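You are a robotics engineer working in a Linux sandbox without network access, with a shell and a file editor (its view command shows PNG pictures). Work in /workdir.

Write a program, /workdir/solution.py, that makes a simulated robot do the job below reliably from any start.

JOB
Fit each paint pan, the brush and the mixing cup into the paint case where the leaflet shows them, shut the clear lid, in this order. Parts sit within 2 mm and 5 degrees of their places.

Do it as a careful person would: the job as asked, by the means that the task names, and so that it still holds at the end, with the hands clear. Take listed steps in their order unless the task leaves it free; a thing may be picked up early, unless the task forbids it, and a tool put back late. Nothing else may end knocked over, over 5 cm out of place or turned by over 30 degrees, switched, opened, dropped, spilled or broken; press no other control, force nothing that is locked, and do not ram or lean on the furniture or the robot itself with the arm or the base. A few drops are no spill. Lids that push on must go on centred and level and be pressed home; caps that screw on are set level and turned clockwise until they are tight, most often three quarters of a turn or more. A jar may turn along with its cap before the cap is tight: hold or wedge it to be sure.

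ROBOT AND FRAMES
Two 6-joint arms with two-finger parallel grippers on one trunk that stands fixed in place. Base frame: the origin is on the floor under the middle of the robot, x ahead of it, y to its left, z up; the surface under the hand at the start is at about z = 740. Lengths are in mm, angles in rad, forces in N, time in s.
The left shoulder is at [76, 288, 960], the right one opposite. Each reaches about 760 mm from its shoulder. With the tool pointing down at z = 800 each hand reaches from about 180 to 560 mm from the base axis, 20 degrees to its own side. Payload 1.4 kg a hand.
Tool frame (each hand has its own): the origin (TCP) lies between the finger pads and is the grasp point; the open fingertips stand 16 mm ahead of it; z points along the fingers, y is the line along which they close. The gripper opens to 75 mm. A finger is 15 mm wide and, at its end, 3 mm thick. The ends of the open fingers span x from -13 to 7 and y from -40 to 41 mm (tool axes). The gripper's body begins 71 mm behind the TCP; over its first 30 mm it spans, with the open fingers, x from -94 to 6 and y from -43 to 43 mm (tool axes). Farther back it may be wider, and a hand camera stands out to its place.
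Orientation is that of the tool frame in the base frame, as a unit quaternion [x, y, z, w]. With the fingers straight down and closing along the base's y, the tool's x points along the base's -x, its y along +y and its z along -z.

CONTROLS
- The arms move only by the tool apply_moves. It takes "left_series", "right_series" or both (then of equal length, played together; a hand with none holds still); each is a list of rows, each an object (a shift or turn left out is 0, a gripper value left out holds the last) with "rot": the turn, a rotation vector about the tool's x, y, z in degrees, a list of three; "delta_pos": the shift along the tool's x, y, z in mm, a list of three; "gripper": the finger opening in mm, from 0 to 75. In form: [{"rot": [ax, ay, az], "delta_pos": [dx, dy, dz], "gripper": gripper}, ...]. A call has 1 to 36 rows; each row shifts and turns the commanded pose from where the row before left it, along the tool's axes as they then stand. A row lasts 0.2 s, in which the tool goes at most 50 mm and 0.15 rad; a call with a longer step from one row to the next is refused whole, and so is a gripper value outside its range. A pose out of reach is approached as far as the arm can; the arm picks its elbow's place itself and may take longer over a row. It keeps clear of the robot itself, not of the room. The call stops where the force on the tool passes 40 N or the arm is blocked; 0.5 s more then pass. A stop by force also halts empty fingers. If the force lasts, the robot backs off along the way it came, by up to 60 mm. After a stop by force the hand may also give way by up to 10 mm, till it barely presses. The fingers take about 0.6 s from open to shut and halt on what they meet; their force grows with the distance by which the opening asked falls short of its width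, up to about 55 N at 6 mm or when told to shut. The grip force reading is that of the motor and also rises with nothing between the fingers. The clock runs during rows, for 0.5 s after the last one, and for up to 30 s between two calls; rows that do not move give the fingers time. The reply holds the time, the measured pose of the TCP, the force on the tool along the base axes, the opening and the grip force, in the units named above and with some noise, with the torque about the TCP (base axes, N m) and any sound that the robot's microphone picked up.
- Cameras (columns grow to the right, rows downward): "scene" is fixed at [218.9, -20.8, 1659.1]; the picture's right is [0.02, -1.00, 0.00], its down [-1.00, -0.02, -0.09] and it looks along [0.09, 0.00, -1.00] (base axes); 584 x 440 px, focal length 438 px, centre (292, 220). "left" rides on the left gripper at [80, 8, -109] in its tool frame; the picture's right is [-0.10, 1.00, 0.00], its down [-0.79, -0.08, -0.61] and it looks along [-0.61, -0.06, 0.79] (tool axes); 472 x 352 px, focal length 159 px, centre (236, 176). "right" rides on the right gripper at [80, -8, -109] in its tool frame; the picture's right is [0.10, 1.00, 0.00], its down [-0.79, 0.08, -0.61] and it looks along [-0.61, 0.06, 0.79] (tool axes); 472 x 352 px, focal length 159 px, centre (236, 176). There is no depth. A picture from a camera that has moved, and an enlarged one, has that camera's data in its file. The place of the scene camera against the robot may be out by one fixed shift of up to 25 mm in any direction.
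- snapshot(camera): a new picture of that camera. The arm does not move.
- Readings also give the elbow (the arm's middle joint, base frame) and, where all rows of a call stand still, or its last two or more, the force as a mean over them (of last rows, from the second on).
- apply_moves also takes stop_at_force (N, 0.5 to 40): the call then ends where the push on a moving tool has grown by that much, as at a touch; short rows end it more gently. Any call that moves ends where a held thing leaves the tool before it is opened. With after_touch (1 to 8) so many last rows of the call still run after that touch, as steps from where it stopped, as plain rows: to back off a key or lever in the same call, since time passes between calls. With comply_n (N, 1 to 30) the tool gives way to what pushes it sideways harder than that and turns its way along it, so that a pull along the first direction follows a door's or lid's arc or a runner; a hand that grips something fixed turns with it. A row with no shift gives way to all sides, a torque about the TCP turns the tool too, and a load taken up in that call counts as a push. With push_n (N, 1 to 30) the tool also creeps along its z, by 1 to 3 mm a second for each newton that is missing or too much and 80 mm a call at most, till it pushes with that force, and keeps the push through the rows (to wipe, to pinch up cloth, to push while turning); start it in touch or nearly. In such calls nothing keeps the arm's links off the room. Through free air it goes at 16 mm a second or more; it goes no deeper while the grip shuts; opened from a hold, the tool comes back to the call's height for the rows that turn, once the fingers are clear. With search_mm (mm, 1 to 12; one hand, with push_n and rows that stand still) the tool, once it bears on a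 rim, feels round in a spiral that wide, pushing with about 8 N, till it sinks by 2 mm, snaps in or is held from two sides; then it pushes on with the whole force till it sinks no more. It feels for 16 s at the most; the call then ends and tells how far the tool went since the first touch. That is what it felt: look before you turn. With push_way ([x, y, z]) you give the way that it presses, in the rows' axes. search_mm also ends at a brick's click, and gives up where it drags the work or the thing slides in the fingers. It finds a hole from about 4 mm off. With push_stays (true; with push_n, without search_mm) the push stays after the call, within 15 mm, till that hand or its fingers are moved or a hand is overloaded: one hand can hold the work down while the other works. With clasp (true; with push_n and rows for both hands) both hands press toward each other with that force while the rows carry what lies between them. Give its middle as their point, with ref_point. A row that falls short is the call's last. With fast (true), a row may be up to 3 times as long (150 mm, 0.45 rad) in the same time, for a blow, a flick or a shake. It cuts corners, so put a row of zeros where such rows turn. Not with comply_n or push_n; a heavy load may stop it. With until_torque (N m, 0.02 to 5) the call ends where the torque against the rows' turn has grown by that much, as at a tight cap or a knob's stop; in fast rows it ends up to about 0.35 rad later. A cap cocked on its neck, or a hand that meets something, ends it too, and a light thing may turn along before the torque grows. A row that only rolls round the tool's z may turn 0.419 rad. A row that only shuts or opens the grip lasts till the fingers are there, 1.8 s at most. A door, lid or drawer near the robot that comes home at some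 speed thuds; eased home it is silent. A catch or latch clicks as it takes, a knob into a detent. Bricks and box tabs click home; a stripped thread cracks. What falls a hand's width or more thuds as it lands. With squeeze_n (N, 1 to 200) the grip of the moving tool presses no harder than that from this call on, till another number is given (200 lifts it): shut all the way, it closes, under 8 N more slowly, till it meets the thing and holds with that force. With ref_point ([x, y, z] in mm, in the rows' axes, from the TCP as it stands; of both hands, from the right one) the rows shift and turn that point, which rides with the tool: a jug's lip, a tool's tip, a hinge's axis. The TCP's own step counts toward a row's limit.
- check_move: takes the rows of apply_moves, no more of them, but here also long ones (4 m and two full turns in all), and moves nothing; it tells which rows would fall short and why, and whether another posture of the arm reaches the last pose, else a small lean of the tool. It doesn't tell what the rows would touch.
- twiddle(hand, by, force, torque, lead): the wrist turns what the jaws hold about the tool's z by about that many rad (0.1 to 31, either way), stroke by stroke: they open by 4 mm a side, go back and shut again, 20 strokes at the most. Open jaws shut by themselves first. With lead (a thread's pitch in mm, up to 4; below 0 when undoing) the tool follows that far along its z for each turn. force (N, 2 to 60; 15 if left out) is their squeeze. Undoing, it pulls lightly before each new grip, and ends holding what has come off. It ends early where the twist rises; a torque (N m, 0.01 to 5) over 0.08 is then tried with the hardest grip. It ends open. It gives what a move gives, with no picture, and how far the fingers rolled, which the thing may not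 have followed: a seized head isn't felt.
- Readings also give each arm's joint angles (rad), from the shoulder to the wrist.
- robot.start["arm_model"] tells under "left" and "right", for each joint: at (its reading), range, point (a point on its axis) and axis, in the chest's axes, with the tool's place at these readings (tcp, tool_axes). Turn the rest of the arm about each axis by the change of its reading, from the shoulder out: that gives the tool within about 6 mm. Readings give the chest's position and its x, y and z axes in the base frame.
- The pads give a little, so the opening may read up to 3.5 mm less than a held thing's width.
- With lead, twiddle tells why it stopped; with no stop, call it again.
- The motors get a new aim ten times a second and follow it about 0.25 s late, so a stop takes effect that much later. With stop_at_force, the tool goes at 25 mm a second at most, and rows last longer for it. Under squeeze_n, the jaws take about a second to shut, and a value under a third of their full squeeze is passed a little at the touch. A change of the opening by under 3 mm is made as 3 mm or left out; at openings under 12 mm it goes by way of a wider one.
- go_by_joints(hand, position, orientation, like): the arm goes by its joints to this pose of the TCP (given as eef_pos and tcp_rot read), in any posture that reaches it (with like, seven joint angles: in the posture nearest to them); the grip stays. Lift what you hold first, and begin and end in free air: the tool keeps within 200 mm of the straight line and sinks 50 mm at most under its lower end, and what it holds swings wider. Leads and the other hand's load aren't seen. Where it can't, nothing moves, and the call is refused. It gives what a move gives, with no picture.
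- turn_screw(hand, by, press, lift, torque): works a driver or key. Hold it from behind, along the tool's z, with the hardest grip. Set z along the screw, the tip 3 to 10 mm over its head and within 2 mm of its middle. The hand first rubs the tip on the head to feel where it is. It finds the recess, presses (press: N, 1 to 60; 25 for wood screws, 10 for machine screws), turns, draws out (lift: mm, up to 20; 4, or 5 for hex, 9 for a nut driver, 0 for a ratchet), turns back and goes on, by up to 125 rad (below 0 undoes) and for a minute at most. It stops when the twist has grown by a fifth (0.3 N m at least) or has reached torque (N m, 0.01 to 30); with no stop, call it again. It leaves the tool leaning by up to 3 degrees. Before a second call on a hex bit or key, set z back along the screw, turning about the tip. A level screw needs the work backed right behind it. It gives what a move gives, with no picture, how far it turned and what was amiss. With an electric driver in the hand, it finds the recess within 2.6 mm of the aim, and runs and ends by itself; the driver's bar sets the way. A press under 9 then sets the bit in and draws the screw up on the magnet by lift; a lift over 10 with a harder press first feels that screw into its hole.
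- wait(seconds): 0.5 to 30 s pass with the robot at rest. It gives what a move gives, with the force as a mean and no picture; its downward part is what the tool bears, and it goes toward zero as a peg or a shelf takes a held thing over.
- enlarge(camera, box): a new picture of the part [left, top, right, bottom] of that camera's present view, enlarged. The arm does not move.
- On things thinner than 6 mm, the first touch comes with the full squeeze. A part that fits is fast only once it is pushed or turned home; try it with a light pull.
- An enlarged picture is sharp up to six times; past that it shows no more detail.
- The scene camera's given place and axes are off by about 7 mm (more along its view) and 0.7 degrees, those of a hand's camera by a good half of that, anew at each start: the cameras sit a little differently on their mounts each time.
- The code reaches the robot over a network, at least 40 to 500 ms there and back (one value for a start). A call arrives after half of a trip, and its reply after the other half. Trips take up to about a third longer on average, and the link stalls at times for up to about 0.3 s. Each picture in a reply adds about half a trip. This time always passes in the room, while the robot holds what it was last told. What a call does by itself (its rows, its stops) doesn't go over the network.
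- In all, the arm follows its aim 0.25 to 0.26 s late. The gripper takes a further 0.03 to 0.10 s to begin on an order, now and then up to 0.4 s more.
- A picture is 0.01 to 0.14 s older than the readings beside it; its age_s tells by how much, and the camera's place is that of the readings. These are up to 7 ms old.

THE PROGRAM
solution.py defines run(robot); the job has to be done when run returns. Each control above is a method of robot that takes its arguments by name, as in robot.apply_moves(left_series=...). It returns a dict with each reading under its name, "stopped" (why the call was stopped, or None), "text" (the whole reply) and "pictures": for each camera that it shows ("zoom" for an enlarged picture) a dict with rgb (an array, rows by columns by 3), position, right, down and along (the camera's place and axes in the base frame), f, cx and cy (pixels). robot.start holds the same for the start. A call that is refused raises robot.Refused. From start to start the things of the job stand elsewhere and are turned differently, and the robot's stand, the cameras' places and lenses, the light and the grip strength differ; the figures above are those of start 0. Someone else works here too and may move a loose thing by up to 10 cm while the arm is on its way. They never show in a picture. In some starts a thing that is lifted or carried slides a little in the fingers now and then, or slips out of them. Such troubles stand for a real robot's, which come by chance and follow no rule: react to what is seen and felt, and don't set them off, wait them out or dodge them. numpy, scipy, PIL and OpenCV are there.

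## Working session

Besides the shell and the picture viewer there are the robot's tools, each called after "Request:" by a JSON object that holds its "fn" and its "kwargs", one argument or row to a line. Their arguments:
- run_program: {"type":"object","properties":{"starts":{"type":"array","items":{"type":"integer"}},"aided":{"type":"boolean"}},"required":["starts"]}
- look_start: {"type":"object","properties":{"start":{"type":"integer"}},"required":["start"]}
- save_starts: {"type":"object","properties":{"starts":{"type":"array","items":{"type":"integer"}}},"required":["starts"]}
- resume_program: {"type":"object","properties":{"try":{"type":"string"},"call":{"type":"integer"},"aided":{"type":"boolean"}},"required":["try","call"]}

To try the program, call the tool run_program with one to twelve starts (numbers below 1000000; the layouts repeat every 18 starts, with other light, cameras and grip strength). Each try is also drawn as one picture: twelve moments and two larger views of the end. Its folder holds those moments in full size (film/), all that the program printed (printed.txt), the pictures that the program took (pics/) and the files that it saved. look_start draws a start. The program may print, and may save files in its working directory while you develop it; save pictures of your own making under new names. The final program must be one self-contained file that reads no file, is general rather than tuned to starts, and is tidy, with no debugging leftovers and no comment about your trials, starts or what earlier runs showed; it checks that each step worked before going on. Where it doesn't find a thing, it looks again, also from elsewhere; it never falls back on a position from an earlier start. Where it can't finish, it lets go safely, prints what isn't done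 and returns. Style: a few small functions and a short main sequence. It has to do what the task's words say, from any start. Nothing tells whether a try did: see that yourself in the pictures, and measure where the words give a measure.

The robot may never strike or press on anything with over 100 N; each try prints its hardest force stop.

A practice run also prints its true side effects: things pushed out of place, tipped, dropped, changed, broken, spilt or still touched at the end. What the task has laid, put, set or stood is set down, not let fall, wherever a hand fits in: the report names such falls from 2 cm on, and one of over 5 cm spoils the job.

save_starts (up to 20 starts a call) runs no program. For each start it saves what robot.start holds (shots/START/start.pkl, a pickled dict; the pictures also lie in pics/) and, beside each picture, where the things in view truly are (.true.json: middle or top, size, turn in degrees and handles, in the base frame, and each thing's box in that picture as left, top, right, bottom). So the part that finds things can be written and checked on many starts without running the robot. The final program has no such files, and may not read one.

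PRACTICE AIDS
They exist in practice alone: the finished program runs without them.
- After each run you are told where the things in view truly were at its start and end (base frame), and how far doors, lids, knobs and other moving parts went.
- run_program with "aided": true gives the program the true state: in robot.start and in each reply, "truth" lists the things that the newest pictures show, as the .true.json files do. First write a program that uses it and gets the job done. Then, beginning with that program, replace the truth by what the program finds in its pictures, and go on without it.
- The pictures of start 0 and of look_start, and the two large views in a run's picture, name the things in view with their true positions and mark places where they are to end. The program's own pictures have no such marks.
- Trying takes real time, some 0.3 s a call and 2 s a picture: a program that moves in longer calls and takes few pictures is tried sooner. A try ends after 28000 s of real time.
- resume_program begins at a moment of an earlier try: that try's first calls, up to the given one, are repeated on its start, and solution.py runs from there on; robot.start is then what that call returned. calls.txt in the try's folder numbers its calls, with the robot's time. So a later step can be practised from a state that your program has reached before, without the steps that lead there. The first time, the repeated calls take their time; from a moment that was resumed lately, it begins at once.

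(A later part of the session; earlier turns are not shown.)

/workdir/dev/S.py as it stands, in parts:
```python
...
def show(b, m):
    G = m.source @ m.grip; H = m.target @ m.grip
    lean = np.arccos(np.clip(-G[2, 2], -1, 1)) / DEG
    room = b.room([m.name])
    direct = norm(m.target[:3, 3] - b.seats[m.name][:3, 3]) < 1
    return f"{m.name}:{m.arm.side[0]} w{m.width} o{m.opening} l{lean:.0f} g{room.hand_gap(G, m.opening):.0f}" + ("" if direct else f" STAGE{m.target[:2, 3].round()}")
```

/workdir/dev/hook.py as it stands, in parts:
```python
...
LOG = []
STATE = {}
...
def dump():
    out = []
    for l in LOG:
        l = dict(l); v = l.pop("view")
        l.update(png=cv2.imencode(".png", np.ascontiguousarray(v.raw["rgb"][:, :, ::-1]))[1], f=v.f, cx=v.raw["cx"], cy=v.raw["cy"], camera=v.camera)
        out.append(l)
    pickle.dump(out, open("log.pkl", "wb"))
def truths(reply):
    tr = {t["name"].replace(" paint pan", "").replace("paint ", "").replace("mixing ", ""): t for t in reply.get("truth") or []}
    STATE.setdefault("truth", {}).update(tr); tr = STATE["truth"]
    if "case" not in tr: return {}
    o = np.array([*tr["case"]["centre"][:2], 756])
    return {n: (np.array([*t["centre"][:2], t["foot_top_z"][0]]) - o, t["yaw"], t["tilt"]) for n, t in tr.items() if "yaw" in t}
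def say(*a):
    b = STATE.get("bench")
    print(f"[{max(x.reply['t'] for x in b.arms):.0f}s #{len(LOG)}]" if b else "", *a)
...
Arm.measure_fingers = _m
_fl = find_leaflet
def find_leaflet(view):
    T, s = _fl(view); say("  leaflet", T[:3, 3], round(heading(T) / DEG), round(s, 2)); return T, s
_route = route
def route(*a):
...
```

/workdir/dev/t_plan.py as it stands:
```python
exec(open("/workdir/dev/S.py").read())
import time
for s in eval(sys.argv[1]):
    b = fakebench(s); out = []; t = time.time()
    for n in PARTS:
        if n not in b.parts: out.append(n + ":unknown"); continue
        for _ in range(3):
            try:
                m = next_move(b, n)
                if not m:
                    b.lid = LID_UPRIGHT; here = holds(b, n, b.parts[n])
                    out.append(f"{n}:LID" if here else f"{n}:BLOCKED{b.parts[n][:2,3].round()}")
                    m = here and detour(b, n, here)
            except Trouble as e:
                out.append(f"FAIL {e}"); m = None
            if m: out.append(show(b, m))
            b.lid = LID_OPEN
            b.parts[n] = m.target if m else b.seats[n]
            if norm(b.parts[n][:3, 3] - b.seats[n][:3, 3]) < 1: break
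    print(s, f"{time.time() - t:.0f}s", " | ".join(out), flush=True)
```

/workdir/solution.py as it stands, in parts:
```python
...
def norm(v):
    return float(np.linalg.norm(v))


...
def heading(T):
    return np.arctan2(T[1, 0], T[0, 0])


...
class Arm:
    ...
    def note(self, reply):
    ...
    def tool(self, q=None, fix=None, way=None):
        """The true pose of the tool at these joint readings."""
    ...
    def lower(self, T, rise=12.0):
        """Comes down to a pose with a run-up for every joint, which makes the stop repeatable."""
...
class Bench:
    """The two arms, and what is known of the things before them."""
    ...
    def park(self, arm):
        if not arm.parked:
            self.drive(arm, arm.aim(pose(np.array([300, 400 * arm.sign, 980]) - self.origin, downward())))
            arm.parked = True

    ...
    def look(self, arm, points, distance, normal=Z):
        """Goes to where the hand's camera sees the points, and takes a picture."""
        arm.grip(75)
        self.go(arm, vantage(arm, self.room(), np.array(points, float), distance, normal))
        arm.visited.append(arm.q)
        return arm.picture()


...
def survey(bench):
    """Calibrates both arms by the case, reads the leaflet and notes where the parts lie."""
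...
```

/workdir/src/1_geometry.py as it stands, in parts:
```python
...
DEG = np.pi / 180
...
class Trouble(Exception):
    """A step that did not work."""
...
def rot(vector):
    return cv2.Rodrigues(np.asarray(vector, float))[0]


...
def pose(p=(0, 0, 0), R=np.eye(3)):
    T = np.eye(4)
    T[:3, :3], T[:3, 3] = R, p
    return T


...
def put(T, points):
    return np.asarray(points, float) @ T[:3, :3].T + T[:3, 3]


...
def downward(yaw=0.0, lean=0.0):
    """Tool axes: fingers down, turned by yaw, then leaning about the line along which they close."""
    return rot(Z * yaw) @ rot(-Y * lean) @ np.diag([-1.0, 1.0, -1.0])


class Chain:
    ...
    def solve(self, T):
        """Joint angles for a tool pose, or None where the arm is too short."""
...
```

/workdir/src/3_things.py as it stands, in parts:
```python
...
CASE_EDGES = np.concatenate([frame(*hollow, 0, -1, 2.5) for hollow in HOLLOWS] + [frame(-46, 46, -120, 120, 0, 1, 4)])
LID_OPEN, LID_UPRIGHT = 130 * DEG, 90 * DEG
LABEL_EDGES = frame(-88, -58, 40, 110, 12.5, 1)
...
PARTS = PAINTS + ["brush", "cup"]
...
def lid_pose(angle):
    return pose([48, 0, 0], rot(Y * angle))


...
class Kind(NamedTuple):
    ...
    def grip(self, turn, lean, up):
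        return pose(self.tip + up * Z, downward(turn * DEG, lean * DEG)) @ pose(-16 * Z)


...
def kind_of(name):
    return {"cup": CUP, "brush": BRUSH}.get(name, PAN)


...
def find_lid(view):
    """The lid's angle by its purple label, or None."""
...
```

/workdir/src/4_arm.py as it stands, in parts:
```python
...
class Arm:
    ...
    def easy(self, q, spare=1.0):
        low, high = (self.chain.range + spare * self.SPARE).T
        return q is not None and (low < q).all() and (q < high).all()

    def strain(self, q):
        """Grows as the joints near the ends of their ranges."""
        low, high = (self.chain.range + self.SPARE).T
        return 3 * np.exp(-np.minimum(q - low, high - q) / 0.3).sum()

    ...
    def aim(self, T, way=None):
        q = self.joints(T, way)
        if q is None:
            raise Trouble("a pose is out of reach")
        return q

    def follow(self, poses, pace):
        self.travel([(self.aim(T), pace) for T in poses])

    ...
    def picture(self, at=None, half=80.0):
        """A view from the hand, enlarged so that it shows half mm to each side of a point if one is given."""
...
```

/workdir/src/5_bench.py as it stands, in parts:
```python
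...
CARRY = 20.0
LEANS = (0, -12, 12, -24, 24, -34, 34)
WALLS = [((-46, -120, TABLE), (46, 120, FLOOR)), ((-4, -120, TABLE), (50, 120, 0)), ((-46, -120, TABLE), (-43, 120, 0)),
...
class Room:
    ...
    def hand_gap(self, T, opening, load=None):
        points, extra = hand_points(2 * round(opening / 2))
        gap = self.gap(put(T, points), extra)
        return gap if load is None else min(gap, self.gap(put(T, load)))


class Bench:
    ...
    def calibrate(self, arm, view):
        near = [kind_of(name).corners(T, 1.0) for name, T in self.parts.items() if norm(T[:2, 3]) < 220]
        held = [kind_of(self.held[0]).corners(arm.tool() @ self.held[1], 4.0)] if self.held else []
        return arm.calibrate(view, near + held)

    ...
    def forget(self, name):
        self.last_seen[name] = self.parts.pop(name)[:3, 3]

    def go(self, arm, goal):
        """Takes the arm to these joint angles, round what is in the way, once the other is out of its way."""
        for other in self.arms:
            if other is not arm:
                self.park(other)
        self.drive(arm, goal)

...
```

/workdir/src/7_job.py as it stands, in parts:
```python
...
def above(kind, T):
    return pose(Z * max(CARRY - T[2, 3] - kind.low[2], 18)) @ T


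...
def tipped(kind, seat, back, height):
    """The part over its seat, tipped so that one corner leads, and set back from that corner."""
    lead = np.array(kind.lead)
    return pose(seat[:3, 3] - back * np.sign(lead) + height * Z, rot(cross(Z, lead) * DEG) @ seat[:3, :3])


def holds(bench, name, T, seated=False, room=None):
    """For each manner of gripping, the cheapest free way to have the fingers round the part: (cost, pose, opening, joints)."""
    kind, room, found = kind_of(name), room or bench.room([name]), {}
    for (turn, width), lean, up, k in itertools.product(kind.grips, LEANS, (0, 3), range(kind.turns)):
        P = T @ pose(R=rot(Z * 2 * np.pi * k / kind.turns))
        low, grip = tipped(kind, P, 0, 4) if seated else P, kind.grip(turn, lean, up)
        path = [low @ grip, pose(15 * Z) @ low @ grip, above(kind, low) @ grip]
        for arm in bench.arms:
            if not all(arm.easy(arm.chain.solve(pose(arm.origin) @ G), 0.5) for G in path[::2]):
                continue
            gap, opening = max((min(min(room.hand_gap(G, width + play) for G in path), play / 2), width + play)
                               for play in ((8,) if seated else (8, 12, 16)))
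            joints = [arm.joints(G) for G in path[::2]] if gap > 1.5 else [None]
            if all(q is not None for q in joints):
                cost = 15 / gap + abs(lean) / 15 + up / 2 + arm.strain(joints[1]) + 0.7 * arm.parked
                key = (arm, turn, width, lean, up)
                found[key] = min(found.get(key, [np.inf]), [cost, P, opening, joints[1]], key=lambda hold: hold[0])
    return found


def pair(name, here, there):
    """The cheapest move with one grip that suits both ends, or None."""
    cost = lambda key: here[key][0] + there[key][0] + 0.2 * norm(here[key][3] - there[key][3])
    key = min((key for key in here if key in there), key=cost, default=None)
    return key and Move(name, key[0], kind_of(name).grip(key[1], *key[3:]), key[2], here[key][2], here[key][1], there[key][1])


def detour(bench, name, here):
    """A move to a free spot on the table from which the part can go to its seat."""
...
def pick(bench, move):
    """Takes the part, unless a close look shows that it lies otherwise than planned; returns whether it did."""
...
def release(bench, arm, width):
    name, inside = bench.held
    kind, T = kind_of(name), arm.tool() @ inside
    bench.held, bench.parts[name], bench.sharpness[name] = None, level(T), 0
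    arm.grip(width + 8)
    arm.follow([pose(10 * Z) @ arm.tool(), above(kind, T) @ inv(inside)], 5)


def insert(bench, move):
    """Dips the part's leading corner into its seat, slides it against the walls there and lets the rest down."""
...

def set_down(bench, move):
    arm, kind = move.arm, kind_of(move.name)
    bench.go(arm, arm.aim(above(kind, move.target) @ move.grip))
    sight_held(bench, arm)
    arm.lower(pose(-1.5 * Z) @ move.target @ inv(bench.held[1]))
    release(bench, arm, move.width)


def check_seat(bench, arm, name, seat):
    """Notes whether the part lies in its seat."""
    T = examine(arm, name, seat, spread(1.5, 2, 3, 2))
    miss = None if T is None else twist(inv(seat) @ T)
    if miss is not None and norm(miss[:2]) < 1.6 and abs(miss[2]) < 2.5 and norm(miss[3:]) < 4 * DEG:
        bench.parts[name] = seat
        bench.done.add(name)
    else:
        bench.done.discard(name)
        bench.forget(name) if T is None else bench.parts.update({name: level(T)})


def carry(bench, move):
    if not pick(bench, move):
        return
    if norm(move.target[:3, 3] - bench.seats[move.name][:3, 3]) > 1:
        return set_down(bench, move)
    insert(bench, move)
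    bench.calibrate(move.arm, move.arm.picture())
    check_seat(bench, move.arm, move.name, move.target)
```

```bash
cd /workdir && cat > src/8_lid.py <<'EOF'


# ---------------------------------------------------------------- the lid

FORK = 36


def fork_path(side, lean, first, last):
    """Tool poses that swing the open lid down by its tab: the far finger draws it over its balance, the near one bears it."""
    path = []
    for angle, finger in [(a, 1) for a in range(130, 65, -8)] + [(a, -1) for a in range(50, -3, -4)]:
        slant = rot(-Y * np.interp(angle, [0, 130], [last, first]) * DEG)
        tab = put(lid_pose(angle * DEG), TAB) - finger * (FORK / 2 + 2) * slant[:, 0]
        path.append(pose(tab, slant @ downward(side * np.pi / 2, lean * DEG)) @ pose(-9 * Z))
    behind = pose(path[0][:3, 2] * -25 + 8 * rot(-Y * first * DEG)[:, 0]) @ path[0]
    return [behind, behind @ pose(25 * Z), *path, pose(-20 * X) @ path[-1], pose(-25 * X + 30 * Z) @ path[-1]]


def plan_swing(bench):
    room, plans = bench.room(["lid"]), []
    for arm, side, lean, first, last in itertools.product(bench.arms, (-1, 1), (0, -12, 12, -24, 24), (0, 12, 24, 36), (36, 50)):
        path = fork_path(side, lean, first, last)
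        joints = [arm.chain.solve(pose(arm.origin) @ T) for T in path]
        if all(arm.easy(q) for q in joints) and min(room.hand_gap(T, FORK) for T in path) > 0.5:
            plans.append((max(map(arm.strain, joints)) + (first + abs(lean) - last) / 15 + 0.7 * arm.parked, arm, path))
    for _, arm, path in sorted(plans, key=lambda plan: plan[0]):
        if all(arm.joints(T) is not None for T in path):
            return arm, path
    raise Trouble("no way to swing the lid")


def swing_lid(bench, down):
    """Eases the lid down onto its catch, or opens it from there."""
    for _ in range(3):
        arm, path = plan_swing(bench)
        path = path if down else path[::-1]
        arm.grip(FORK)
        bench.go(arm, arm.aim(path[0]))
        bench.calibrate(arm, arm.picture())
        arm.follow(path, 5)
        bench.lid = 0 if down else LID_OPEN
        if (lid_angle(bench, arm) < 6 * DEG) if down else (lid_angle(bench, arm) > 112 * DEG):
            return
    raise Trouble("the lid did not follow the hand")
EOF
python - <<'EOF'
s=open("/workdir/src/3_things.py").read()
s=s.replace("LID_OPEN, LID_UPRIGHT = 130 * DEG, 90 * DEG","LID_OPEN, TAB = 130 * DEG, (-102, 0, 8)")
s=s.replace("return pose(self.tip + up * Z, downward","return pose(self.tip + (up + 7 * abs(np.sin(lean * DEG))) * Z, downward")
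open("/workdir/src/3_things.py","w").write(s)
s=open("/workdir/src/5_bench.py").read()
s=s.replace("LEANS = (0, -12, 12, -24, 24, -34, 34)","LEANS = (0, -12, 12, -22, 22, -30, 30, -36, 36, 42)")
open("/workdir/src/5_bench.py","w").write(s)
s=open("/workdir/src/7_job.py").read()
s=s.replace("LEANS, (0, 3), range","LEANS, (0, 2), range").replace("tipped(kind, P, 0, 4) if seated","tipped(kind, P, 0, 5) if seated")
open("/workdir/src/7_job.py","w").write(s)
s=open("/workdir/dev/t_plan.py").read()
s=s.replace("LID_UPRIGHT","2.5 * DEG").replace("out = []; t = time.time()","""out = []; t = time.time()
    try:
        arm, path = plan_swing(b); out.append(f"lid {arm.side} {path[0][:3,2].round(2)} {path[-1][:3,2].round(2)}")
    except Trouble as e: out.append(f"FAIL {e}")""")
s=s.replace("if m: out.append(show(b, m))","if m and ('STAGE' in show(b, m) or abs((m.source @ m.grip)[2,2]) < 0.9): out.append(show(b, m))")
open("/workdir/dev/t_plan.py","w").write(s)
EOF
(timeout 560 python dev/t_plan.py "range(0,18,2)" > /tmp/a.txt 2>&1 &  timeout 560 python dev/t_plan.py "range(1,18,2)" > /tmp/b.txt 2>&1; wait; cat /tmp/a.txt /tmp/b.txt | sort -n)
```

```text
0 15s lid left [ 0.59  0.   -0.81] [ 0.59  0.   -0.81] | red:LID | red:r w24 o40 l12 g6 STAGE[-90.  60.] | orange:LID | orange:r w36 o52 l30 g6 STAGE[-90.  60.]
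1 24s lid right [ 0.41  0.   -0.91] [ 0.59  0.   -0.81] | yellow:r w24 o40 l30 g5 STAGE[-180. -120.] | yellow:l w36 o48 l36 g7 | green:l w36 o48 l36 g6 STAGE[-120.  120.]
2 13s lid left [ 0.41  0.   -0.91] [ 0.59  0.   -0.81] | red:l w36 o52 l30 g5 | yellow:r w36 o52 l36 g6 | brown:l w24 o40 l30 g6 STAGE[-180.  -60.]
3 13s lid left [ 0.41  0.   -0.91] [ 0.77  0.   -0.64] | red:r w36 o52 l42 g6 STAGE[-90.  60.] | purple:r w36 o52 l30 g6 | brush:r w12 o28 l0 g5 STAGE[ -90. -150.]
4 9s lid right [ 0.57  0.21 -0.79] [ 0.75  0.21 -0.63] | red:r w36 o52 l36 g6 | yellow:r w36 o52 l30 g6 | black:l w36 o52 l30 g8
5 13s lid right [ 0.57  0.21 -0.79] [ 0.75  0.21 -0.63] | red:l w24 o40 l30 g8 | yellow:r w36 o52 l30 g6 | green:LID | green:r w24 o40 l42 g6 STAGE[-180.    0.] | purple:LID | purple:r w24 o40 l30 g6 STAGE[-120. -120.] | black:r w36 o52 l30 g6 | brush:l w12 o28 l0 g5 STAGE[-90. 150.]
6 8s lid left [ 0.59  0.   -0.81] [ 0.77  0.   -0.64] | yellow:l w36 o48 l42 g6 | purple:r w36 o52 l42 g6
7 7s lid left [ 0.41  0.   -0.91] [ 0.77  0.   -0.64] | purple:l w36 o52 l36 g8 | cup:r w32 o48 l42 g6
8 15s lid left [ 0.41  0.   -0.91] [ 0.59  0.   -0.81] | red:r w36 o52 l36 g6 | yellow:r w36 o52 l30 g6 | green:l w24 o40 l22 g6 STAGE[-90.  60.] | purple:l w24 o40 l0 g6 STAGE[-90.  60.] | brown:l w36 o52 l36 g6 STAGE[-90.  60.]
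9 13s lid left [ 0.4  -0.21 -0.89] [ 0.75 -0.21 -0.63] | yellow:r w36 o52 l0 g6 STAGE[-120. -120.] | green:l w24 o40 l30 g6 STAGE[-60. 180.]
10 8s lid left [ 0.59  0.   -0.81] [ 0.77  0.   -0.64] | cup:r w32 o48 l36 g6
11 11s lid right [ 0.41  0.   -0.91] [ 0.59  0.   -0.81] | purple:LID | purple:r w36 o52 l12 g6 STAGE[-90.  60.] | brown:r w36 o52 l30 g6 | black:l w36 o52 l30 g8
12 13s lid left [ 0.41  0.   -0.91] [ 0.77  0.   -0.64] | red:r w36 o44 l30 g2 STAGE[-120. -120.] | yellow:r w24 o40 l0 g6 STAGE[-120. -120.]
13 13s lid left [ 0.59  0.   -0.81] [ 0.59  0.   -0.81] | orange:LID | orange:l w36 o52 l22 g6 STAGE[-90.  60.] | brush:l w12 o28 l22 g5 STAGE[-120.  120.]
14 10s lid left [ 0.41  0.   -0.91] [ 0.59  0.   -0.81] | yellow:r w36 o52 l36 g6
15 9s lid left [ 0.41  0.   -0.91] [ 0.77  0.   -0.64] | red:l w24 o40 l36 g8 | yellow:l w36 o52 l30 g8 | purple:r w36 o52 l36 g6
16 12s lid right [ 0.59  0.   -0.81] [ 0.77  0.   -0.64] | red:r w36 o52 l36 g6 | brown:l w24 o40 l0 g6 STAGE[-90.  60.] | black:l w36 o52 l30 g8 | brush:r w12 o28 l0 g5 STAGE[-120. -120.]
17 6s lid left [ 0.57 -0.21 -0.79] [ 0.75 -0.21 -0.63] | red:r w36 o52 l36 g6 STAGE[   0. -180.] | red:l w36 o52 l42 g8 | yellow:l w36 o52 l42 g8 | green:l w36 o52 l30 g8 | purple:l w36 o52 l36 g8 | brown:l w36 o52 l36 g8 | cup:r w32 o48 l42 g6
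```

```bash
cd /workdir && python - <<'EOF'
s=open("/workdir/src/8_lid.py").read()
i=s.index("def swing_lid")
s=s[:i]+'''def lid_angle(bench, arm):
    """Measures how far the lid stands open."""
    label = np.concatenate([put(lid_pose(angle), LABEL_EDGES[::10, 0]) for angle in (0, LID_OPEN)])
    for _ in range(4):
        view = bench.look(arm, np.r_[label, CASE_EDGES[::25, 0]], 240, rot(-Y * 20 * DEG) @ Z)
        angle = find_lid(view) if bench.calibrate(arm, view) else None
        if angle is not None:
            bench.lid = angle
            return angle
    raise Trouble("the lid's label is not in sight")


def swing_lid(bench, down):
    """Eases the lid down onto its catch, or opens it from there."""
    for _ in range(3):
        arm, path = plan_swing(bench)
        path = path if down else path[::-1]
        arm.grip(FORK)
        bench.go(arm, arm.aim(path[0]))
        bench.calibrate(arm, arm.picture())
        arm.follow(path, 5)
        bench.lid = CATCH if down else LID_OPEN
        if abs(bench.lid - lid_angle(bench, arm)) < (5 if down else 20) * DEG:
            return
    raise Trouble("the lid did not follow the hand")


def press_lid(bench):
    """Presses the lid's front with the fingertips, a little harder each time, until it clicks."""
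    room, plans = bench.room(), []
    for arm, yaw, lean in itertools.product(bench.arms, range(-60, 61, 30), (0, 12, 24)):
        T = pose([-36, 0, 14], downward(yaw * DEG, lean * DEG)) @ pose(-16 * Z)
        joints = [arm.joints(pose(rise * Z) @ T) for rise in (25, -45)]
        if all(q is not None for q in joints) and room.hand_gap(pose(25 * Z) @ T, 0) > 10:
            plans.append((arm.strain(joints[0]) + lean / 12 + 2 * arm.parked, arm, T))
    if not plans:
        raise Trouble("no way to press the lid")
    _, arm, T = min(plans, key=lambda plan: plan[0])
    arm.grip(0, 40)
    bench.go(arm, arm.aim(pose(25 * Z) @ T))
    for depth in range(0, 46, 5):
        arm.follow([pose(-depth * Z) @ T], 4)
        if "click" in arm.heard:
            break
    arm.follow([pose(25 * Z) @ T], 6)
    return arm


# ---------------------------------------------------------------- the job

def uncover(bench, name):
    """Moves aside what keeps the hand from the part: a neighbour, or the open lid."""
    T, loose = bench.parts[name], [other for other in bench.parts if other not in bench.done]
    for other in sorted(loose, key=lambda other: norm(bench.parts[other][:3, 3] - T[:3, 3]))[1:4]:
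        if holds(bench, name, T, room=bench.room([name, other])):
            here = holds(bench, other, bench.parts[other])
            if here:
                return carry(bench, detour(bench, other, here))
    if bench.lid < 2 * CATCH or not holds(bench, name, T, room=bench.room([name], CATCH)):
        bench.forget(name)
        raise Trouble(f"the {name} part can't be gripped where it lies")
    swing_lid(bench, down=True)


def next_step(bench, name):
    """Does one thing toward getting the part into its seat."""
    if name not in bench.parts:
        search(bench, name, bench.last_seen.get(name, np.array([90, 60, 0])))
    if bench.lid < LID_OPEN - 20 * DEG:
        for other, T in bench.parts.items():
            here = other not in bench.done and T[0, 3] > 50 and holds(bench, other, T)
            if here and not holds(bench, other, T, room=bench.room([other], LID_OPEN)):
                return carry(bench, detour(bench, other, here))
        return swing_lid(bench, down=False)
    here = holds(bench, name, bench.parts[name])
    if not here:
        return uncover(bench, name)
    carry(bench, pair(name, here, holds(bench, name, bench.seats[name], True)) or detour(bench, name, here))


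def fit(bench, name):
    for _ in range(16):
        if name in bench.done:
            return
        try:
            next_step(bench, name)
        except Trouble as trouble:
            print(f"Trying again: {trouble}.")
    raise Trouble(f"the {name} part is not in its place")


def inspect(bench):
    """Checks every seat."""
    arm = min(bench.arms, key=lambda arm: arm.parked)
    for _ in range(3):
        doubtful = [name for name in bench.seats if name not in bench.done]
        view = bench.look(arm, CASE_EDGES[::12, 0], 190)
        if bench.calibrate(arm, view):
            for name, seat in bench.seats.items():
                check_seat(bench, arm, name, seat)
            return len(bench.done) == len(PARTS)
    return False


def fill_case(bench):
    for _ in range(3):
        for name in bench.seats:
            fit(bench, name)
        if inspect(bench):
            return
    raise Trouble("not all parts stay in their places")


def shut_lid(bench):
    swing_lid(bench, down=True)
    for _ in range(3):
        if lid_angle(bench, press_lid(bench)) < CATCH / 2:
            return
    raise Trouble("the lid did not catch")


def run(robot):
    bench = Bench(robot)
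    try:
        survey(bench)
        fill_case(bench)
        shut_lid(bench)
        print("Done: all parts are in their places and the lid is shut.")
    except Trouble as trouble:
        print(f"Gave up: {trouble}. Not done: {', '.join([name for name in PARTS if name not in bench.done] + ['lid'])}.")
    for arm in bench.arms:
        bench.park(arm)
'''
open("/workdir/src/8_lid.py","w").write(s)
s=open("/workdir/src/3_things.py").read()
s=s.replace("LID_OPEN, TAB = 130 * DEG, (-102, 0, 8)","LID_OPEN, CATCH, TAB = 130 * DEG, 2.5 * DEG, (-102, 0, 8)")
open("/workdir/src/3_things.py","w").write(s)
s=open("/workdir/src/7_job.py").read()
i=s.index("def set_down"); j=s.index("def check_seat")
s=s[:i]+'''def set_down(bench, move, target):
    arm = move.arm
    bench.go(arm, arm.aim(above(kind_of(move.name), target) @ move.grip))
    bench.calibrate(arm, arm.picture())
    arm.lower(pose(-1.5 * Z) @ target @ move.grip)
    release(bench, arm, move.width)


'''+s[j:]
i=s.index("def carry")
s=s[:i]+'''def recover(bench, move):
    """After a mishap, puts back what the hand still holds, or else opens and lifts it."""
    arm = move.arm
    arm.note(bench.robot.wait(seconds=1))
    if bench.held and arm.opening > move.width / 2:
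        arm.follow([pose(10 * Z) @ arm.tool()], 4)
        return set_down(bench, move, move.source)
    if bench.held:
        bench.last_seen[move.name], bench.held = arm.tool()[:3, 3], None
    arm.grip(move.opening)
    arm.follow([pose(Z * np.clip(45 - arm.tool()[2, 3], 0, 36)) @ arm.tool()], 5)


def carry(bench, move):
    try:
        if not pick(bench, move):
            return
        if norm(move.target[:3, 3] - bench.seats[move.name][:3, 3]) > 1:
            return set_down(bench, move, move.target)
        insert(bench, move)
    except Trouble:
        recover(bench, move)
        raise
    bench.calibrate(move.arm, move.arm.picture())
    check_seat(bench, move.arm, move.name, move.target)
'''
open("/workdir/src/7_job.py","w").write(s)
s=open("/workdir/dev/hook.py").read()
i=s.index("_fl = find_leaflet"); j=s.index("_route = route")
s=s[:i]+s[j:]+'''
def tr_of(name):
    b = STATE["bench"]
    for a in sorted(b.arms, key=lambda a: a.reply["t"]): tr = truths(a.reply)
    t = tr.get(name)
    return t and f"true {t[0].round(1)} yaw {t[1]:.1f} tilt {t[2]:.1f}" or ""
def ps(T): return "None" if T is None else f"{T[:3, 3].round(1)} yaw {heading(T) / DEG:.1f} tilt {(T[:2, 2] / DEG).round(1)}"
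_refine = refine
def refine(*a, **k):
    r = _refine(*a, **k); STATE.setdefault("shares", []).append(r[2]); return r
_examine = examine
def examine(arm, name, guess, doubt):
    STATE["shares"] = []
    T = _examine(arm, name, guess, doubt); LOG[-1].update(name=name, part_guess=guess, part=T, doubt=doubt)
    who = traceback.extract_stack()[-2].name
    say(f"   {who} {name}", ps(T), "| guess", guess[:3, 3].round(1) , f"sh {max(STATE['shares']):.2f} op {arm.opening:.1f}", tr_of(name)); return T
_carry = carry
def carry(bench, m):
    G = m.source @ m.grip
    say(f"MOVE {m.name} {m.arm.side} w{m.width} o{m.opening} lean {np.arccos(np.clip(-G[2, 2], -1, 1)) / DEG:.0f} tip {put(m.grip, 16 * Z)[2]:.1f}", m.source[:3, 3].round(), "->", m.target[:3, 3].round())
    return _carry(bench, m)
_sl = study_leaflet
def study_leaflet(bench, arm):
    o = _sl(bench, arm); say("leaflet", ps(bench.leaflet), o and " ".join(o)); return o
_la = lid_angle
def lid_angle(bench, arm):
    a = _la(bench, arm); say("lid", round(a / DEG, 1), [t.get("now") for t in arm.reply.get("truth") or [] if "lid" in t["name"]]); return a
_se = search
def search(bench, name, near):
    say("search", name, near.round()); _se(bench, name, near)
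_run = run
def run(robot):
    try:
        truths(robot.start); _run(robot); say("end")
    finally:
        dump()
'''
open("/workdir/dev/hook.py","w").write(s)
EOF
cat > mk.sh <<'EOF'
#!/bin/sh
cd /workdir && cat src/[0-9]_*.py dev/hook.py $@ > solution.py && python -c "import ast;ast.parse(open('solution.py').read())" && wc -l solution.py
EOF
chmod +x mk.sh
cat > dev/e8.py <<'EOF'
def fill_case(bench):
    for name in list(bench.seats)[:3] + ["brush", "cup"]:
        for k in range(2):
            try:
                if name not in bench.done: next_step(bench, name)
            except Trouble as t: say("TROUBLE", t)
EOF
./mk.sh dev/e8.py
```

```text
1423 solution.py
```

Request:
{"fn": "run_program", "kwargs": {
  "starts": [10],
  "aided": true
}}

```text
start 10: the program ran to its end; ended at 811 s after 335 calls; force stops 0; side effects: none; picture: runs/014_start10/film.png
truly, at the start (base frame, mm): red paint pan middle [370.0, -3.0, 747.0], turned -177.0 degrees; orange paint pan middle [483.0, 336.0, 747.0], turned -148.0 degrees; yellow paint pan middle [310.0, -103.0, 747.0], turned -5.0 degrees; green paint pan middle [282.0, 312.0, 747.0], turned -27.0 degrees; blue paint pan middle [305.0, 175.0, 747.0], turned -154.0 degrees; purple paint pan middle [406.0, -227.0, 747.0], turned 74.0 degrees; brown paint pan middle [290.0, 76.0, 747.0], turned 98.0 degrees; black paint pan middle [380.0, 231.0, 747.0], turned 81.0 degrees; paint brush middle [429.0, 378.0, 746.0], turned -55.0 degrees; mixing cup middle [566.0, -96.0, 748.0], turned -67.0 degrees; clear lid middle [551.0, 50.0, 787.0], turned to 130.0 degrees (shut 0.0, open 130.0); paint case middle [465.0, 50.0, 749.0], turned -90.0 degrees; leaflet middle [720.0, 42.0,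 873.0], turned -93.0 degrees
truly, at the end (base frame, mm): red paint pan middle [486.0, 148.0, 756.0], turned 90.0 degrees; orange paint pan middle [485.0, 121.0, 756.0], turned 90.0 degrees; yellow paint pan middle [308.0, -99.0, 747.0], turned -6.0 degrees; green paint pan middle [282.0, 312.0, 747.0], turned -27.0 degrees; blue paint pan middle [305.0, 175.0, 747.0], turned -154.0 degrees; purple paint pan middle [406.0, -227.0, 747.0], turned 74.0 degrees; brown paint pan middle [290.0, 76.0, 747.0], turned 98.0 degrees; black paint pan middle [380.0, 231.0, 747.0], turned 81.0 degrees; paint brush middle [443.0, 79.0, 758.0], turned -90.0 degrees; mixing cup middle [568.0, -96.0, 748.0], turned -68.0 degrees; clear lid middle [465.0, 51.0, 765.0], turned to -0.0 degrees (shut 0.0, open 130.0)
truly, parts that move: clear lid turns from 0 (shut) to 130 (open) degrees: 130 at the start, -0 to 130 on the way, -0 at the end
.85 op 31.1 true [-20. -87.  14.] yaw -146.0 tilt 6.0
[612s #107]   cal right False [ 0.  0. -0.  0.  0.  0.]
[612s #108]    sight_held cup [-24.1 -85.9  -1.4] yaw 0.1 tilt [-0.8  0.3] | guess [-19.8 -85.2  -2.7] sh 0.87 op 31.1 true [-23. -86.  -4.] yaw -146.0 tilt 1.0
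[617s #110]    sight_held cup [-17.5 -87.8  16.6] yaw -0.2 tilt [-6.5  0.7] | guess [-22.1 -88.5  17.5] sh 0.89 op 31.1 true [-20. -88.  14.] yaw -146.0 tilt 7.0
[626s #111]   cal right False [ 0.  0. -0.  0.  0.  0.]
[626s #112]    sight_held cup [-24.2 -86.2  -1.7] yaw -0.0 tilt [-1.2  0.1] | guess [-19.6 -85.5  -2.9] sh 0.83 op 31.1 true [-24. -86.  -3.] yaw -146.0 tilt 1.0
[632s #112]   route 3 [array([   7., -136.,   43.]), array([  83., -168.,   43.]), array([ 101., -155.,   43.])] 0.6s
[653s #113] TROUBLE the cup part would not go in
[653s #113] MOVE cup right w32 o48 lean 42 tip 10.7 [ 104. -145.  -14.] -> [-23. -86.  -6.]
[657s #115]    pick cup [ 105.  -143.8  -15.2] yaw 78.9 tilt [-0.2  0.3] | guess [ 103.9 -145.3  -14.2] sh 1.00 op 48.2 true [ 105. -145.  -16.] yaw -67.0 tilt 0.0
[666s #115]   route 2 [array([  55., -184.,   41.]), array([-34., -86.,  41.])] 0.8s
[678s #116]   cal right False [ 0.  0. -0.  0.  0.  0.]
[678s #117]    sight_held cup [-17.7 -86.1  18.4] yaw 0.5 tilt [-5.4  0.3] | guess [-21.1 -87.1  20.1] sh 0.84 op 30.8 true [-19. -87.  15.] yaw -145.0 tilt 6.0
[688s #118]   cal right False [ 0. -0. -0.  0.  0.  0.]
[688s #119]    sight_held cup [-21.4 -85.6  -5.7] yaw -0.4 tilt [-0.   0.5] | guess [-20.7 -85.2  -5.8] sh 0.91 op 30.8 true [-23. -86.  -7.] yaw -146.0 tilt 1.0
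[692s #120]   cal right False [ 0.  0. -0.  0.  0.  0.]
[692s #121]    sight_held cup [-21.2 -87.2  18.6] yaw -0.1 tilt [-6.7  0.7] | guess [-21.9 -87.5  18.8] sh 0.82 op 30.8 true [-23. -88.  15.] yaw -146.0 tilt 7.0
[702s #122]   cal right False [ 0.  0. -0.  0.  0.  0.]
[702s #123]    sight_held cup [-25.4 -85.7  -4.9] yaw -0.4 tilt [1.9 0.4] | guess [-20.3 -85.   -5.4] sh 0.93 op 30.8 true [-23. -86.  -7.] yaw -146.0 tilt 3.0
[707s #124]   cal right False [0. 0. 0. 0. 0. 0.]
[707s #125]    sight_held cup None | guess [-23.  -88.2  17.8] sh 0.65 op 30.8 true [-20. -87.  15.] yaw -146.0 tilt 5.0
[711s #125]   route 3 [array([  7., -99.,  52.]), array([  72., -164.,   52.]), array([ 102., -156.,   42.])] 0.8s
[737s #126] TROUBLE the cup part does not show in the hand
[777s #128] lid 1.2 [2.6]
[804s #129] lid -0.5 [-0.0]
Done: all parts are in their places and the lid is shut.
[811s #129] end
```

```bash
cd /workdir; cut -c1-175 runs/014_start10/printed.txt | head -95
```

```text
[12s #3]   fingers left True [-6.41  2.17  2.68]
[12s #3]   cal left True [ 6.51 -1.59  2.76  0.12 -2.63 -0.06]
[48s #8]   fingers right True [-0.9  -1.39  2.86]
[48s #8]   cal right True [  1.14 -11.21  -4.77  -1.32   0.16   0.41]
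[82s #12] leaflet [158.1  -2.4 -17.9] yaw -3.5 tilt [0.1 0.3] red orange yellow green blue purple brown black
[82s #12] MOVE red left w36 o52 lean 0 tip 8.0 [-95. -53. -16.] -> [20. 98. -6.]
[104s #14]    pick red [-96.8 -52.2 -16.5] yaw 2.7 tilt [0.7 0. ] | guess [-95.4 -53.2 -16. ] sh 1.00 op 51.0 true [-95. -53. -16.] yaw -177.0 tilt 0.0
[125s #16]    sight_held red [19.1 97.3 17.3] yaw -91.0 tilt [-3.   4.6] | guess [18.7 99.8 16.2] sh 0.93 op 35.4 true [19. 98. 15.] yaw 89.0 tilt 6.0
[136s #18]    sight_held red [19.8 98.1 -5.4] yaw -89.8 tilt [-0.8  0.3] | guess [19.8 98.1 -5.3] sh 1.00 op 35.4 true [19. 98. -6.] yaw 90.0 tilt 1.0
[140s #20]    check_seat red [20.4 98.2 -6.2] yaw -89.7 tilt [-0.6 -0.9] | guess [20.  98.  -6.5] sh 1.00 op 44.4 true [20. 98. -7.] yaw 90.0 tilt 0.0
[140s #20] MOVE orange left w36 o48 lean 0 tip 8.0 [ 18. 289. -16.] -> [20. 70. -6.]
[153s #21]   cal left False [-0. -0. -0.  0.  0.  0.]
[153s #22]    pick orange [ 16.5 289.1 -16.6] yaw 31.8 tilt [ 0.6 -0.3] | guess [ 17.7 288.9 -16. ] sh 1.00 op 48.4 true [ 18. 286. -16.] yaw -148.0 tilt 0.0
[172s #24]    sight_held orange [21.5 71.5 18.5] yaw -90.6 tilt [-5.1  4.9] | guess [20.8 71.5 18.7] sh 0.96 op 35.4 true [21. 72. 15.] yaw 90.0 tilt 7.0
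[183s #26]    sight_held orange [21.8 68.6  0.7] yaw -89.9 tilt [-1.   0.2] | guess [21.6 68.6  0.7] sh 1.00 op 35.4 true [21. 69.  0.] yaw 90.0 tilt 1.0
[187s #28]    sight_held orange [19.7 64.9 18. ] yaw -91.1 tilt [-3.2  6. ] | guess [19.7 64.9 17.9] sh 0.94 op 35.4 true [19. 66. 15.] yaw 89.0 tilt 7.0
[198s #30]    sight_held orange [21.7 67.1  0.7] yaw -90.4 tilt [-0.9  0.1] | guess [21.7 67.1  0.8] sh 1.00 op 35.4 true [22. 68.  0.] yaw 90.0 tilt 1.0
[202s #32]    sight_held orange [20.3 64.5 18.1] yaw -90.5 tilt [-3.5  6.1] | guess [20.3 64.5 18.1] sh 0.96 op 35.4 true [20. 66. 16.] yaw 90.0 tilt 7.0
[213s #34]    sight_held orange [20.1 69.9 -6. ] yaw -89.9 tilt [-0.2  0. ] | guess [20.1 70.  -6. ] sh 1.00 op 35.4 true [21. 70. -7.] yaw 90.0 tilt 1.0
[217s #36]    check_seat orange [20.1 70.2 -6.2] yaw -90.4 tilt [-0.1 -0.9] | guess [20.  70.  -6.5] sh 1.00 op 44.4 true [20. 69. -7.] yaw 90.0 tilt 0.0
[217s #36] MOVE yellow left w36 o52 lean 12 tip 9.5 [-155. -154.  -16.] -> [20. 42. -6.]
[232s #38]    pick yellow [-157.4 -154.4  -14.5] yaw -4.8 tilt [0.9 0.3] | guess [-155.4 -153.6  -16. ] sh 1.00 op 52.4 true [-155. -154.  -16.] yaw -5.0 tilt 0.0
[254s #40]    sight_held yellow [20.5 39.1 22.3] yaw -90.9 tilt [-3.6  5.4] | guess [20.2 40.1 18.2] sh 0.91 op 35.6 true [20. 40. 19.] yaw -91.0 tilt 7.0
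[264s #42]    sight_held yellow [19.7 42.1 -2.8] yaw -90.1 tilt [-0.1 -0.2] | guess [19.8 42.  -2.7] sh 1.00 op 35.6 true [20. 42. -3.] yaw -90.0 tilt 1.0
[269s #44]    sight_held yellow [21.9 38.2 21.8] yaw -91.4 tilt [-3.3 10.6] | guess [21.5 38.7 20.2] sh 0.64 op 35.6 true [21. 39. 17.] yaw -91.0 tilt 8.0
[279s #46]    sight_held yellow [22.1 42.5  0.9] yaw -89.7 tilt [-1.3 -4.5] | guess [22.5 41.5  2.1] sh 1.00 op 35.6 true [22. 41. -1.] yaw -89.0 tilt 3.0
[284s #48]    sight_held yellow [21.9 37.9 21.3] yaw -91.4 tilt [-3.4 10.4] | guess [21.5 38.3 19.8] sh 0.64 op 35.6 true [21. 39. 16.] yaw -90.0 tilt 8.0
[294s #50]    sight_held yellow [21.4 41.5  1.9] yaw -89.6 tilt [-1.2 -3.9] | guess [21.8 40.4  2.8] sh 1.00 op 35.6 true [22. 41.  0.] yaw -89.0 tilt 2.0
[299s #52]    sight_held yellow [22.9 38.5 18.5] yaw -90.3 tilt [-4.5  6.5] | guess [22.9 38.5 18.4] sh 1.00 op 35.6 true [23. 39. 14.] yaw -90.0 tilt 9.0
[309s #54]    sight_held yellow [22.2 40.5  0.5] yaw -90.5 tilt [-0.4  0.2] | guess [22.4 41.3  1.3] sh 1.00 op 35.6 true [22. 41.  0.] yaw -90.0 tilt 2.0
[314s #56]    sight_held yellow [21.8 41.5 19.7] yaw -89.8 tilt [-4.9  5.7] | guess [20.9 37.4 19.5] sh 0.99 op 35.4 true [20. 38. 13.] yaw -90.0 tilt 10.0
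[324s #58]    sight_held yellow [21.1 40.9  3.5] yaw -90.0 tilt [-0.1  0.5] | guess [21.3 40.9  3.5] sh 1.00 op 35.4 true [20. 37. -1.] yaw -90.0 tilt 4.0
[350s #59] TROUBLE the yellow part would not go in
[350s #59] MOVE yellow left w36 o52 lean 0 tip 8.0 [-160. -150.  -11.] -> [20. 42. -6.]
[355s #61]    pick yellow [-156.2 -151.3  -14. ] yaw -5.5 tilt [0.9 0.1] | guess [-159.7 -150.5  -10.8] sh 1.00 op 52.4 true [-154. -150.  -16.] yaw -5.0 tilt 0.0
[376s #63]    sight_held yellow [24.7 34.5 22.3] yaw -91.2 tilt [-5.3  8.7] | guess [25.  40.2 19.2] sh 0.78 op 35.4 true [24. 40. 23.] yaw -91.0 tilt 7.0
[389s #65]    sight_held yellow [20.6 42.9 -2.3] yaw -90.0 tilt [-0.2 -1.7] | guess [20.6 41.5 -4. ] sh 0.89 op 35.4 true [21. 44.  0.] yaw -90.0 tilt 3.0
[394s #67]    sight_held yellow [22.7 38.  21.7] yaw -90.5 tilt [-4.6  5.2] | guess [22.8 36.3 20. ] sh 0.86 op 35.4 true [22. 40. 20.] yaw -90.0 tilt 6.0
[406s #69]    sight_held yellow [24.1 41.3 -0.9] yaw -90.2 tilt [-0.6 -0.1] | guess [23.6 41.3 -0.9] sh 0.97 op 35.4 true [24. 42.  0.] yaw -90.0 tilt 1.0
[411s #71]    sight_held yellow [19.9 36.9 18. ] yaw -89.5 tilt [-4.7  6.4] | guess [19.9 36.9 17.9] sh 0.92 op 35.4 true [19. 39. 16.] yaw -89.0 tilt 7.0
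[423s #73]    sight_held yellow [19.  40.8 -0.7] yaw -90.4 tilt [ 0.1 -0.3] | guess [19.  40.7 -0.7] sh 0.98 op 35.4 true [19. 41.  0.] yaw -90.0 tilt 0.0
[428s #75]    sight_held yellow [22.1 35.5 19. ] yaw -90.3 tilt [-4.9  6.4] | guess [22.1 35.6 19. ] sh 0.92 op 35.4 true [21. 37. 17.] yaw -90.0 tilt 7.0
[440s #77]    sight_held yellow [19.4 39.9 -2.6] yaw -90.2 tilt [-0.2  1.3] | guess [19.4 41.5 -0.7] sh 1.00 op 35.4 true [19. 42.  0.] yaw -90.0 tilt 0.0
[444s #79]    sight_held yellow [23.1 35.5 19. ] yaw -90.0 tilt [-4.4  6.6] | guess [23.1 35.5 18.9] sh 0.94 op 35.4 true [22. 39. 19.] yaw -90.0 tilt 6.0
[457s #81]    sight_held yellow [20.5 40.9 -2.6] yaw -90.4 tilt [-0.3  0.3] | guess [20.5 40.9 -2.5] sh 0.99 op 35.4 true [20. 43.  0.] yaw -90.0 tilt 1.0
[482s #82] TROUBLE the yellow part would not go in
[482s #82] MOVE brush left w12 o28 lean 0 tip -3.0 [-37. 332. -10.] -> [-23.  27.   2.]
[496s #83]   cal left False [ 0. -0. -0.  0.  0.  0.]
[496s #84]    pick brush [-35.9 330.7 -13.4] yaw -54.9 tilt [-0.6  0.9] | guess [-36.7 331.9 -10. ] sh 1.00 op 28.4 true [-37. 327. -17.] yaw -55.0 tilt 11.0
[511s #86]    sight_held brush [-29.1  25.6  22.9] yaw -90.0 tilt [1.1 1.1] | guess [-29.7  27.5  22.4] sh 0.89 op 11.1 true [-29.  25.  15.] yaw -91.0 tilt 54.0
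[517s #88]    sight_held brush [-23.2  27.8  -0.9] yaw -89.9 tilt [0.  1.7] | guess [-23.2  28.    0.6] sh 0.97 op 11.1 true [-22.  28.  -6.] yaw -91.0 tilt 53.0
[521s #90]    check_seat brush [-23.   28.3   0.8] yaw -90.4 tilt [0.  0.5] | guess [-23.   27.2   2. ] sh 0.91 op 20.2 true [-22.  29.  -6.] yaw -91.0 tilt 54.0
[521s #90] MOVE cup right w32 o48 lean 36 tip 10.1 [ 103. -146.  -16.] -> [-23. -86.  -6.]
[538s #91]   cal right True [2.81 2.08 4.49 0.45 0.44 0.1 ]
[538s #92]    pick cup [ 100.6 -144.7  -15.9] yaw 79.0 tilt [-0.3  0.2] | guess [ 102.9 -146.3  -16. ] sh 1.00 op 48.0 true [ 101. -146.  -16.] yaw -67.0 tilt 0.0
[548s #92]   route 2 [array([  15., -181.,   42.]), array([-33., -86.,  42.])] 0.8s
[561s #93]   cal right False [ 0.  0. -0.  0.  0.  0.]
[561s #94]    sight_held cup [-16.2 -84.9  24.5] yaw 0.1 tilt [-7.   1.1] | guess [-21.6 -85.9  21.6] sh 0.98 op 31.1 true [-20. -86.  23.] yaw -145.0 tilt 7.0
[571s #95]   cal right False [ 0.  0. -0.  0.  0.  0.]
[571s #96]    sight_held cup [-25.4 -85.5  -3.1] yaw -0.1 tilt [-3.4  0.4] | guess [-20.  -84.9  -4.2] sh 0.75 op 31.1 true [-24. -85.  -3.] yaw -146.0 tilt 1.0
[575s #98]    sight_held cup [-18.3 -88.5  18.8] yaw 0.1 tilt [-3.7  0.3] | guess [-23.8 -88.9  19.6] sh 0.84 op 31.1 true [-21. -88.  17.] yaw -146.0 tilt 4.0
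[584s #99]   cal right False [ 0.  0. -0.  0.  0.  0.]
[584s #100]    sight_held cup [-24.3 -86.4  -1.8] yaw -0.2 tilt [-1.8  0.3] | guess [-19.4 -85.8  -3.1] sh 0.81 op 31.1 true [-23. -86.  -3.] yaw -146.0 tilt 1.0
[589s #102]    sight_held cup [-18.5 -88.8  15.6] yaw -0.4 tilt [-5.7  0.8] | guess [-23.5 -89.5  16.4] sh 0.87 op 31.1 true [-21. -89.  13.] yaw -146.0 tilt 6.0
[598s #103]   cal right False [ 0.  0. -0.  0.  0.  0.]
[598s #104]    sight_held cup [-24.2 -86.   -1.8] yaw 0.0 tilt [-1.7  0.5] | guess [-19.5 -85.5  -3. ] sh 0.80 op 31.1 true [-23. -86.  -3.] yaw -146.0 tilt 1.0
[603s #106]    sight_held cup [-17.2 -87.3  16.4] yaw 0.1 tilt [-5.5  0.3] | guess [-21.7 -87.8  17.2] sh 0.85 op 31.1 true [-20. -87.  14.] yaw -146.0 tilt 6.0
[612s #107]   cal right False [ 0.  0. -0.  0.  0.  0.]
[612s #108]    sight_held cup [-24.1 -85.9  -1.4] yaw 0.1 tilt [-0.8  0.3] | guess [-19.8 -85.2  -2.7] sh 0.87 op 31.1 true [-23. -86.  -4.] yaw -146.0 tilt 1.0
[617s #110]    sight_held cup [-17.5 -87.8  16.6] yaw -0.2 tilt [-6.5  0.7] | guess [-22.1 -88.5  17.5] sh 0.89 op 31.1 true [-20. -88.  14.] yaw -146.0 tilt 7.0
[626s #111]   cal right False [ 0.  0. -0.  0.  0.  0.]
[626s #112]    sight_held cup [-24.2 -86.2  -1.7] yaw -0.0 tilt [-1.2  0.1] | guess [-19.6 -85.5  -2.9] sh 0.83 op 31.1 true [-24. -86.  -3.] yaw -146.0 tilt 1.0
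[632s #112]   route 3 [array([   7., -136.,   43.]), array([  83., -168.,   43.]), array([ 101., -155.,   43.])] 0.6s
[653s #113] TROUBLE the cup part would not go in
[653s #113] MOVE cup right w32 o48 lean 42 tip 10.7 [ 104. -145.  -14.] -> [-23. -86.  -6.]
[657s #115]    pick cup [ 105.  -143.8  -15.2] yaw 78.9 tilt [-0.2  0.3] | guess [ 103.9 -145.3  -14.2] sh 1.00 op 48.2 true [ 105. -145.  -16.] yaw -67.0 tilt 0.0
[666s #115]   route 2 [array([  55., -184.,   41.]), array([-34., -86.,  41.])] 0.8s
[678s #116]   cal right False [ 0.  0. -0.  0.  0.  0.]
[678s #117]    sight_held cup [-17.7 -86.1  18.4] yaw 0.5 tilt [-5.4  0.3] | guess [-21.1 -87.1  20.1] sh 0.84 op 30.8 true [-19. -87.  15.] yaw -145.0 tilt 6.0
[688s #118]   cal right False [ 0. -0. -0.  0.  0.  0.]
[688s #119]    sight_held cup [-21.4 -85.6  -5.7] yaw -0.4 tilt [-0.   0.5] | guess [-20.7 -85.2  -5.8] sh 0.91 op 30.8 true [-23. -86.  -7.] yaw -146.0 tilt 1.0
[692s #120]   cal right False [ 0.  0. -0.  0.  0.  0.]
[692s #121]    sight_held cup [-21.2 -87.2  18.6] yaw -0.1 tilt [-6.7  0.7] | guess [-21.9 -87.5  18.8] sh 0.82 op 30.8 true [-23. -88.  15.] yaw -146.0 tilt 7.0
[702s #122]   cal right False [ 0.  0. -0.  0.  0.  0.]
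[702s #123]    sight_held cup [-25.4 -85.7  -4.9] yaw -0.4 tilt [1.9 0.4] | guess [-20.3 -85.   -5.4] sh 0.93 op 30.8 true [-23. -86.  -7.] yaw -146.0 tilt 3.0
[707s #124]   cal right False [0. 0. 0. 0. 0. 0.]
[707s #125]    sight_held cup None | guess [-23.  -88.2  17.8] sh 0.65 op 30.8 true [-20. -87.  15.] yaw -146.0 tilt 5.0
[711s #125]   route 3 [array([  7., -99.,  52.]), array([  72., -164.,   52.]), array([ 102., -156.,   42.])] 0.8s
[737s #126] TROUBLE the cup part does not show in the hand
[777s #128] lid 1.2 [2.6]
[804s #129] lid -0.5 [-0.0]
Done: all parts are in their places and the lid is shut.
[811s #129] end
```

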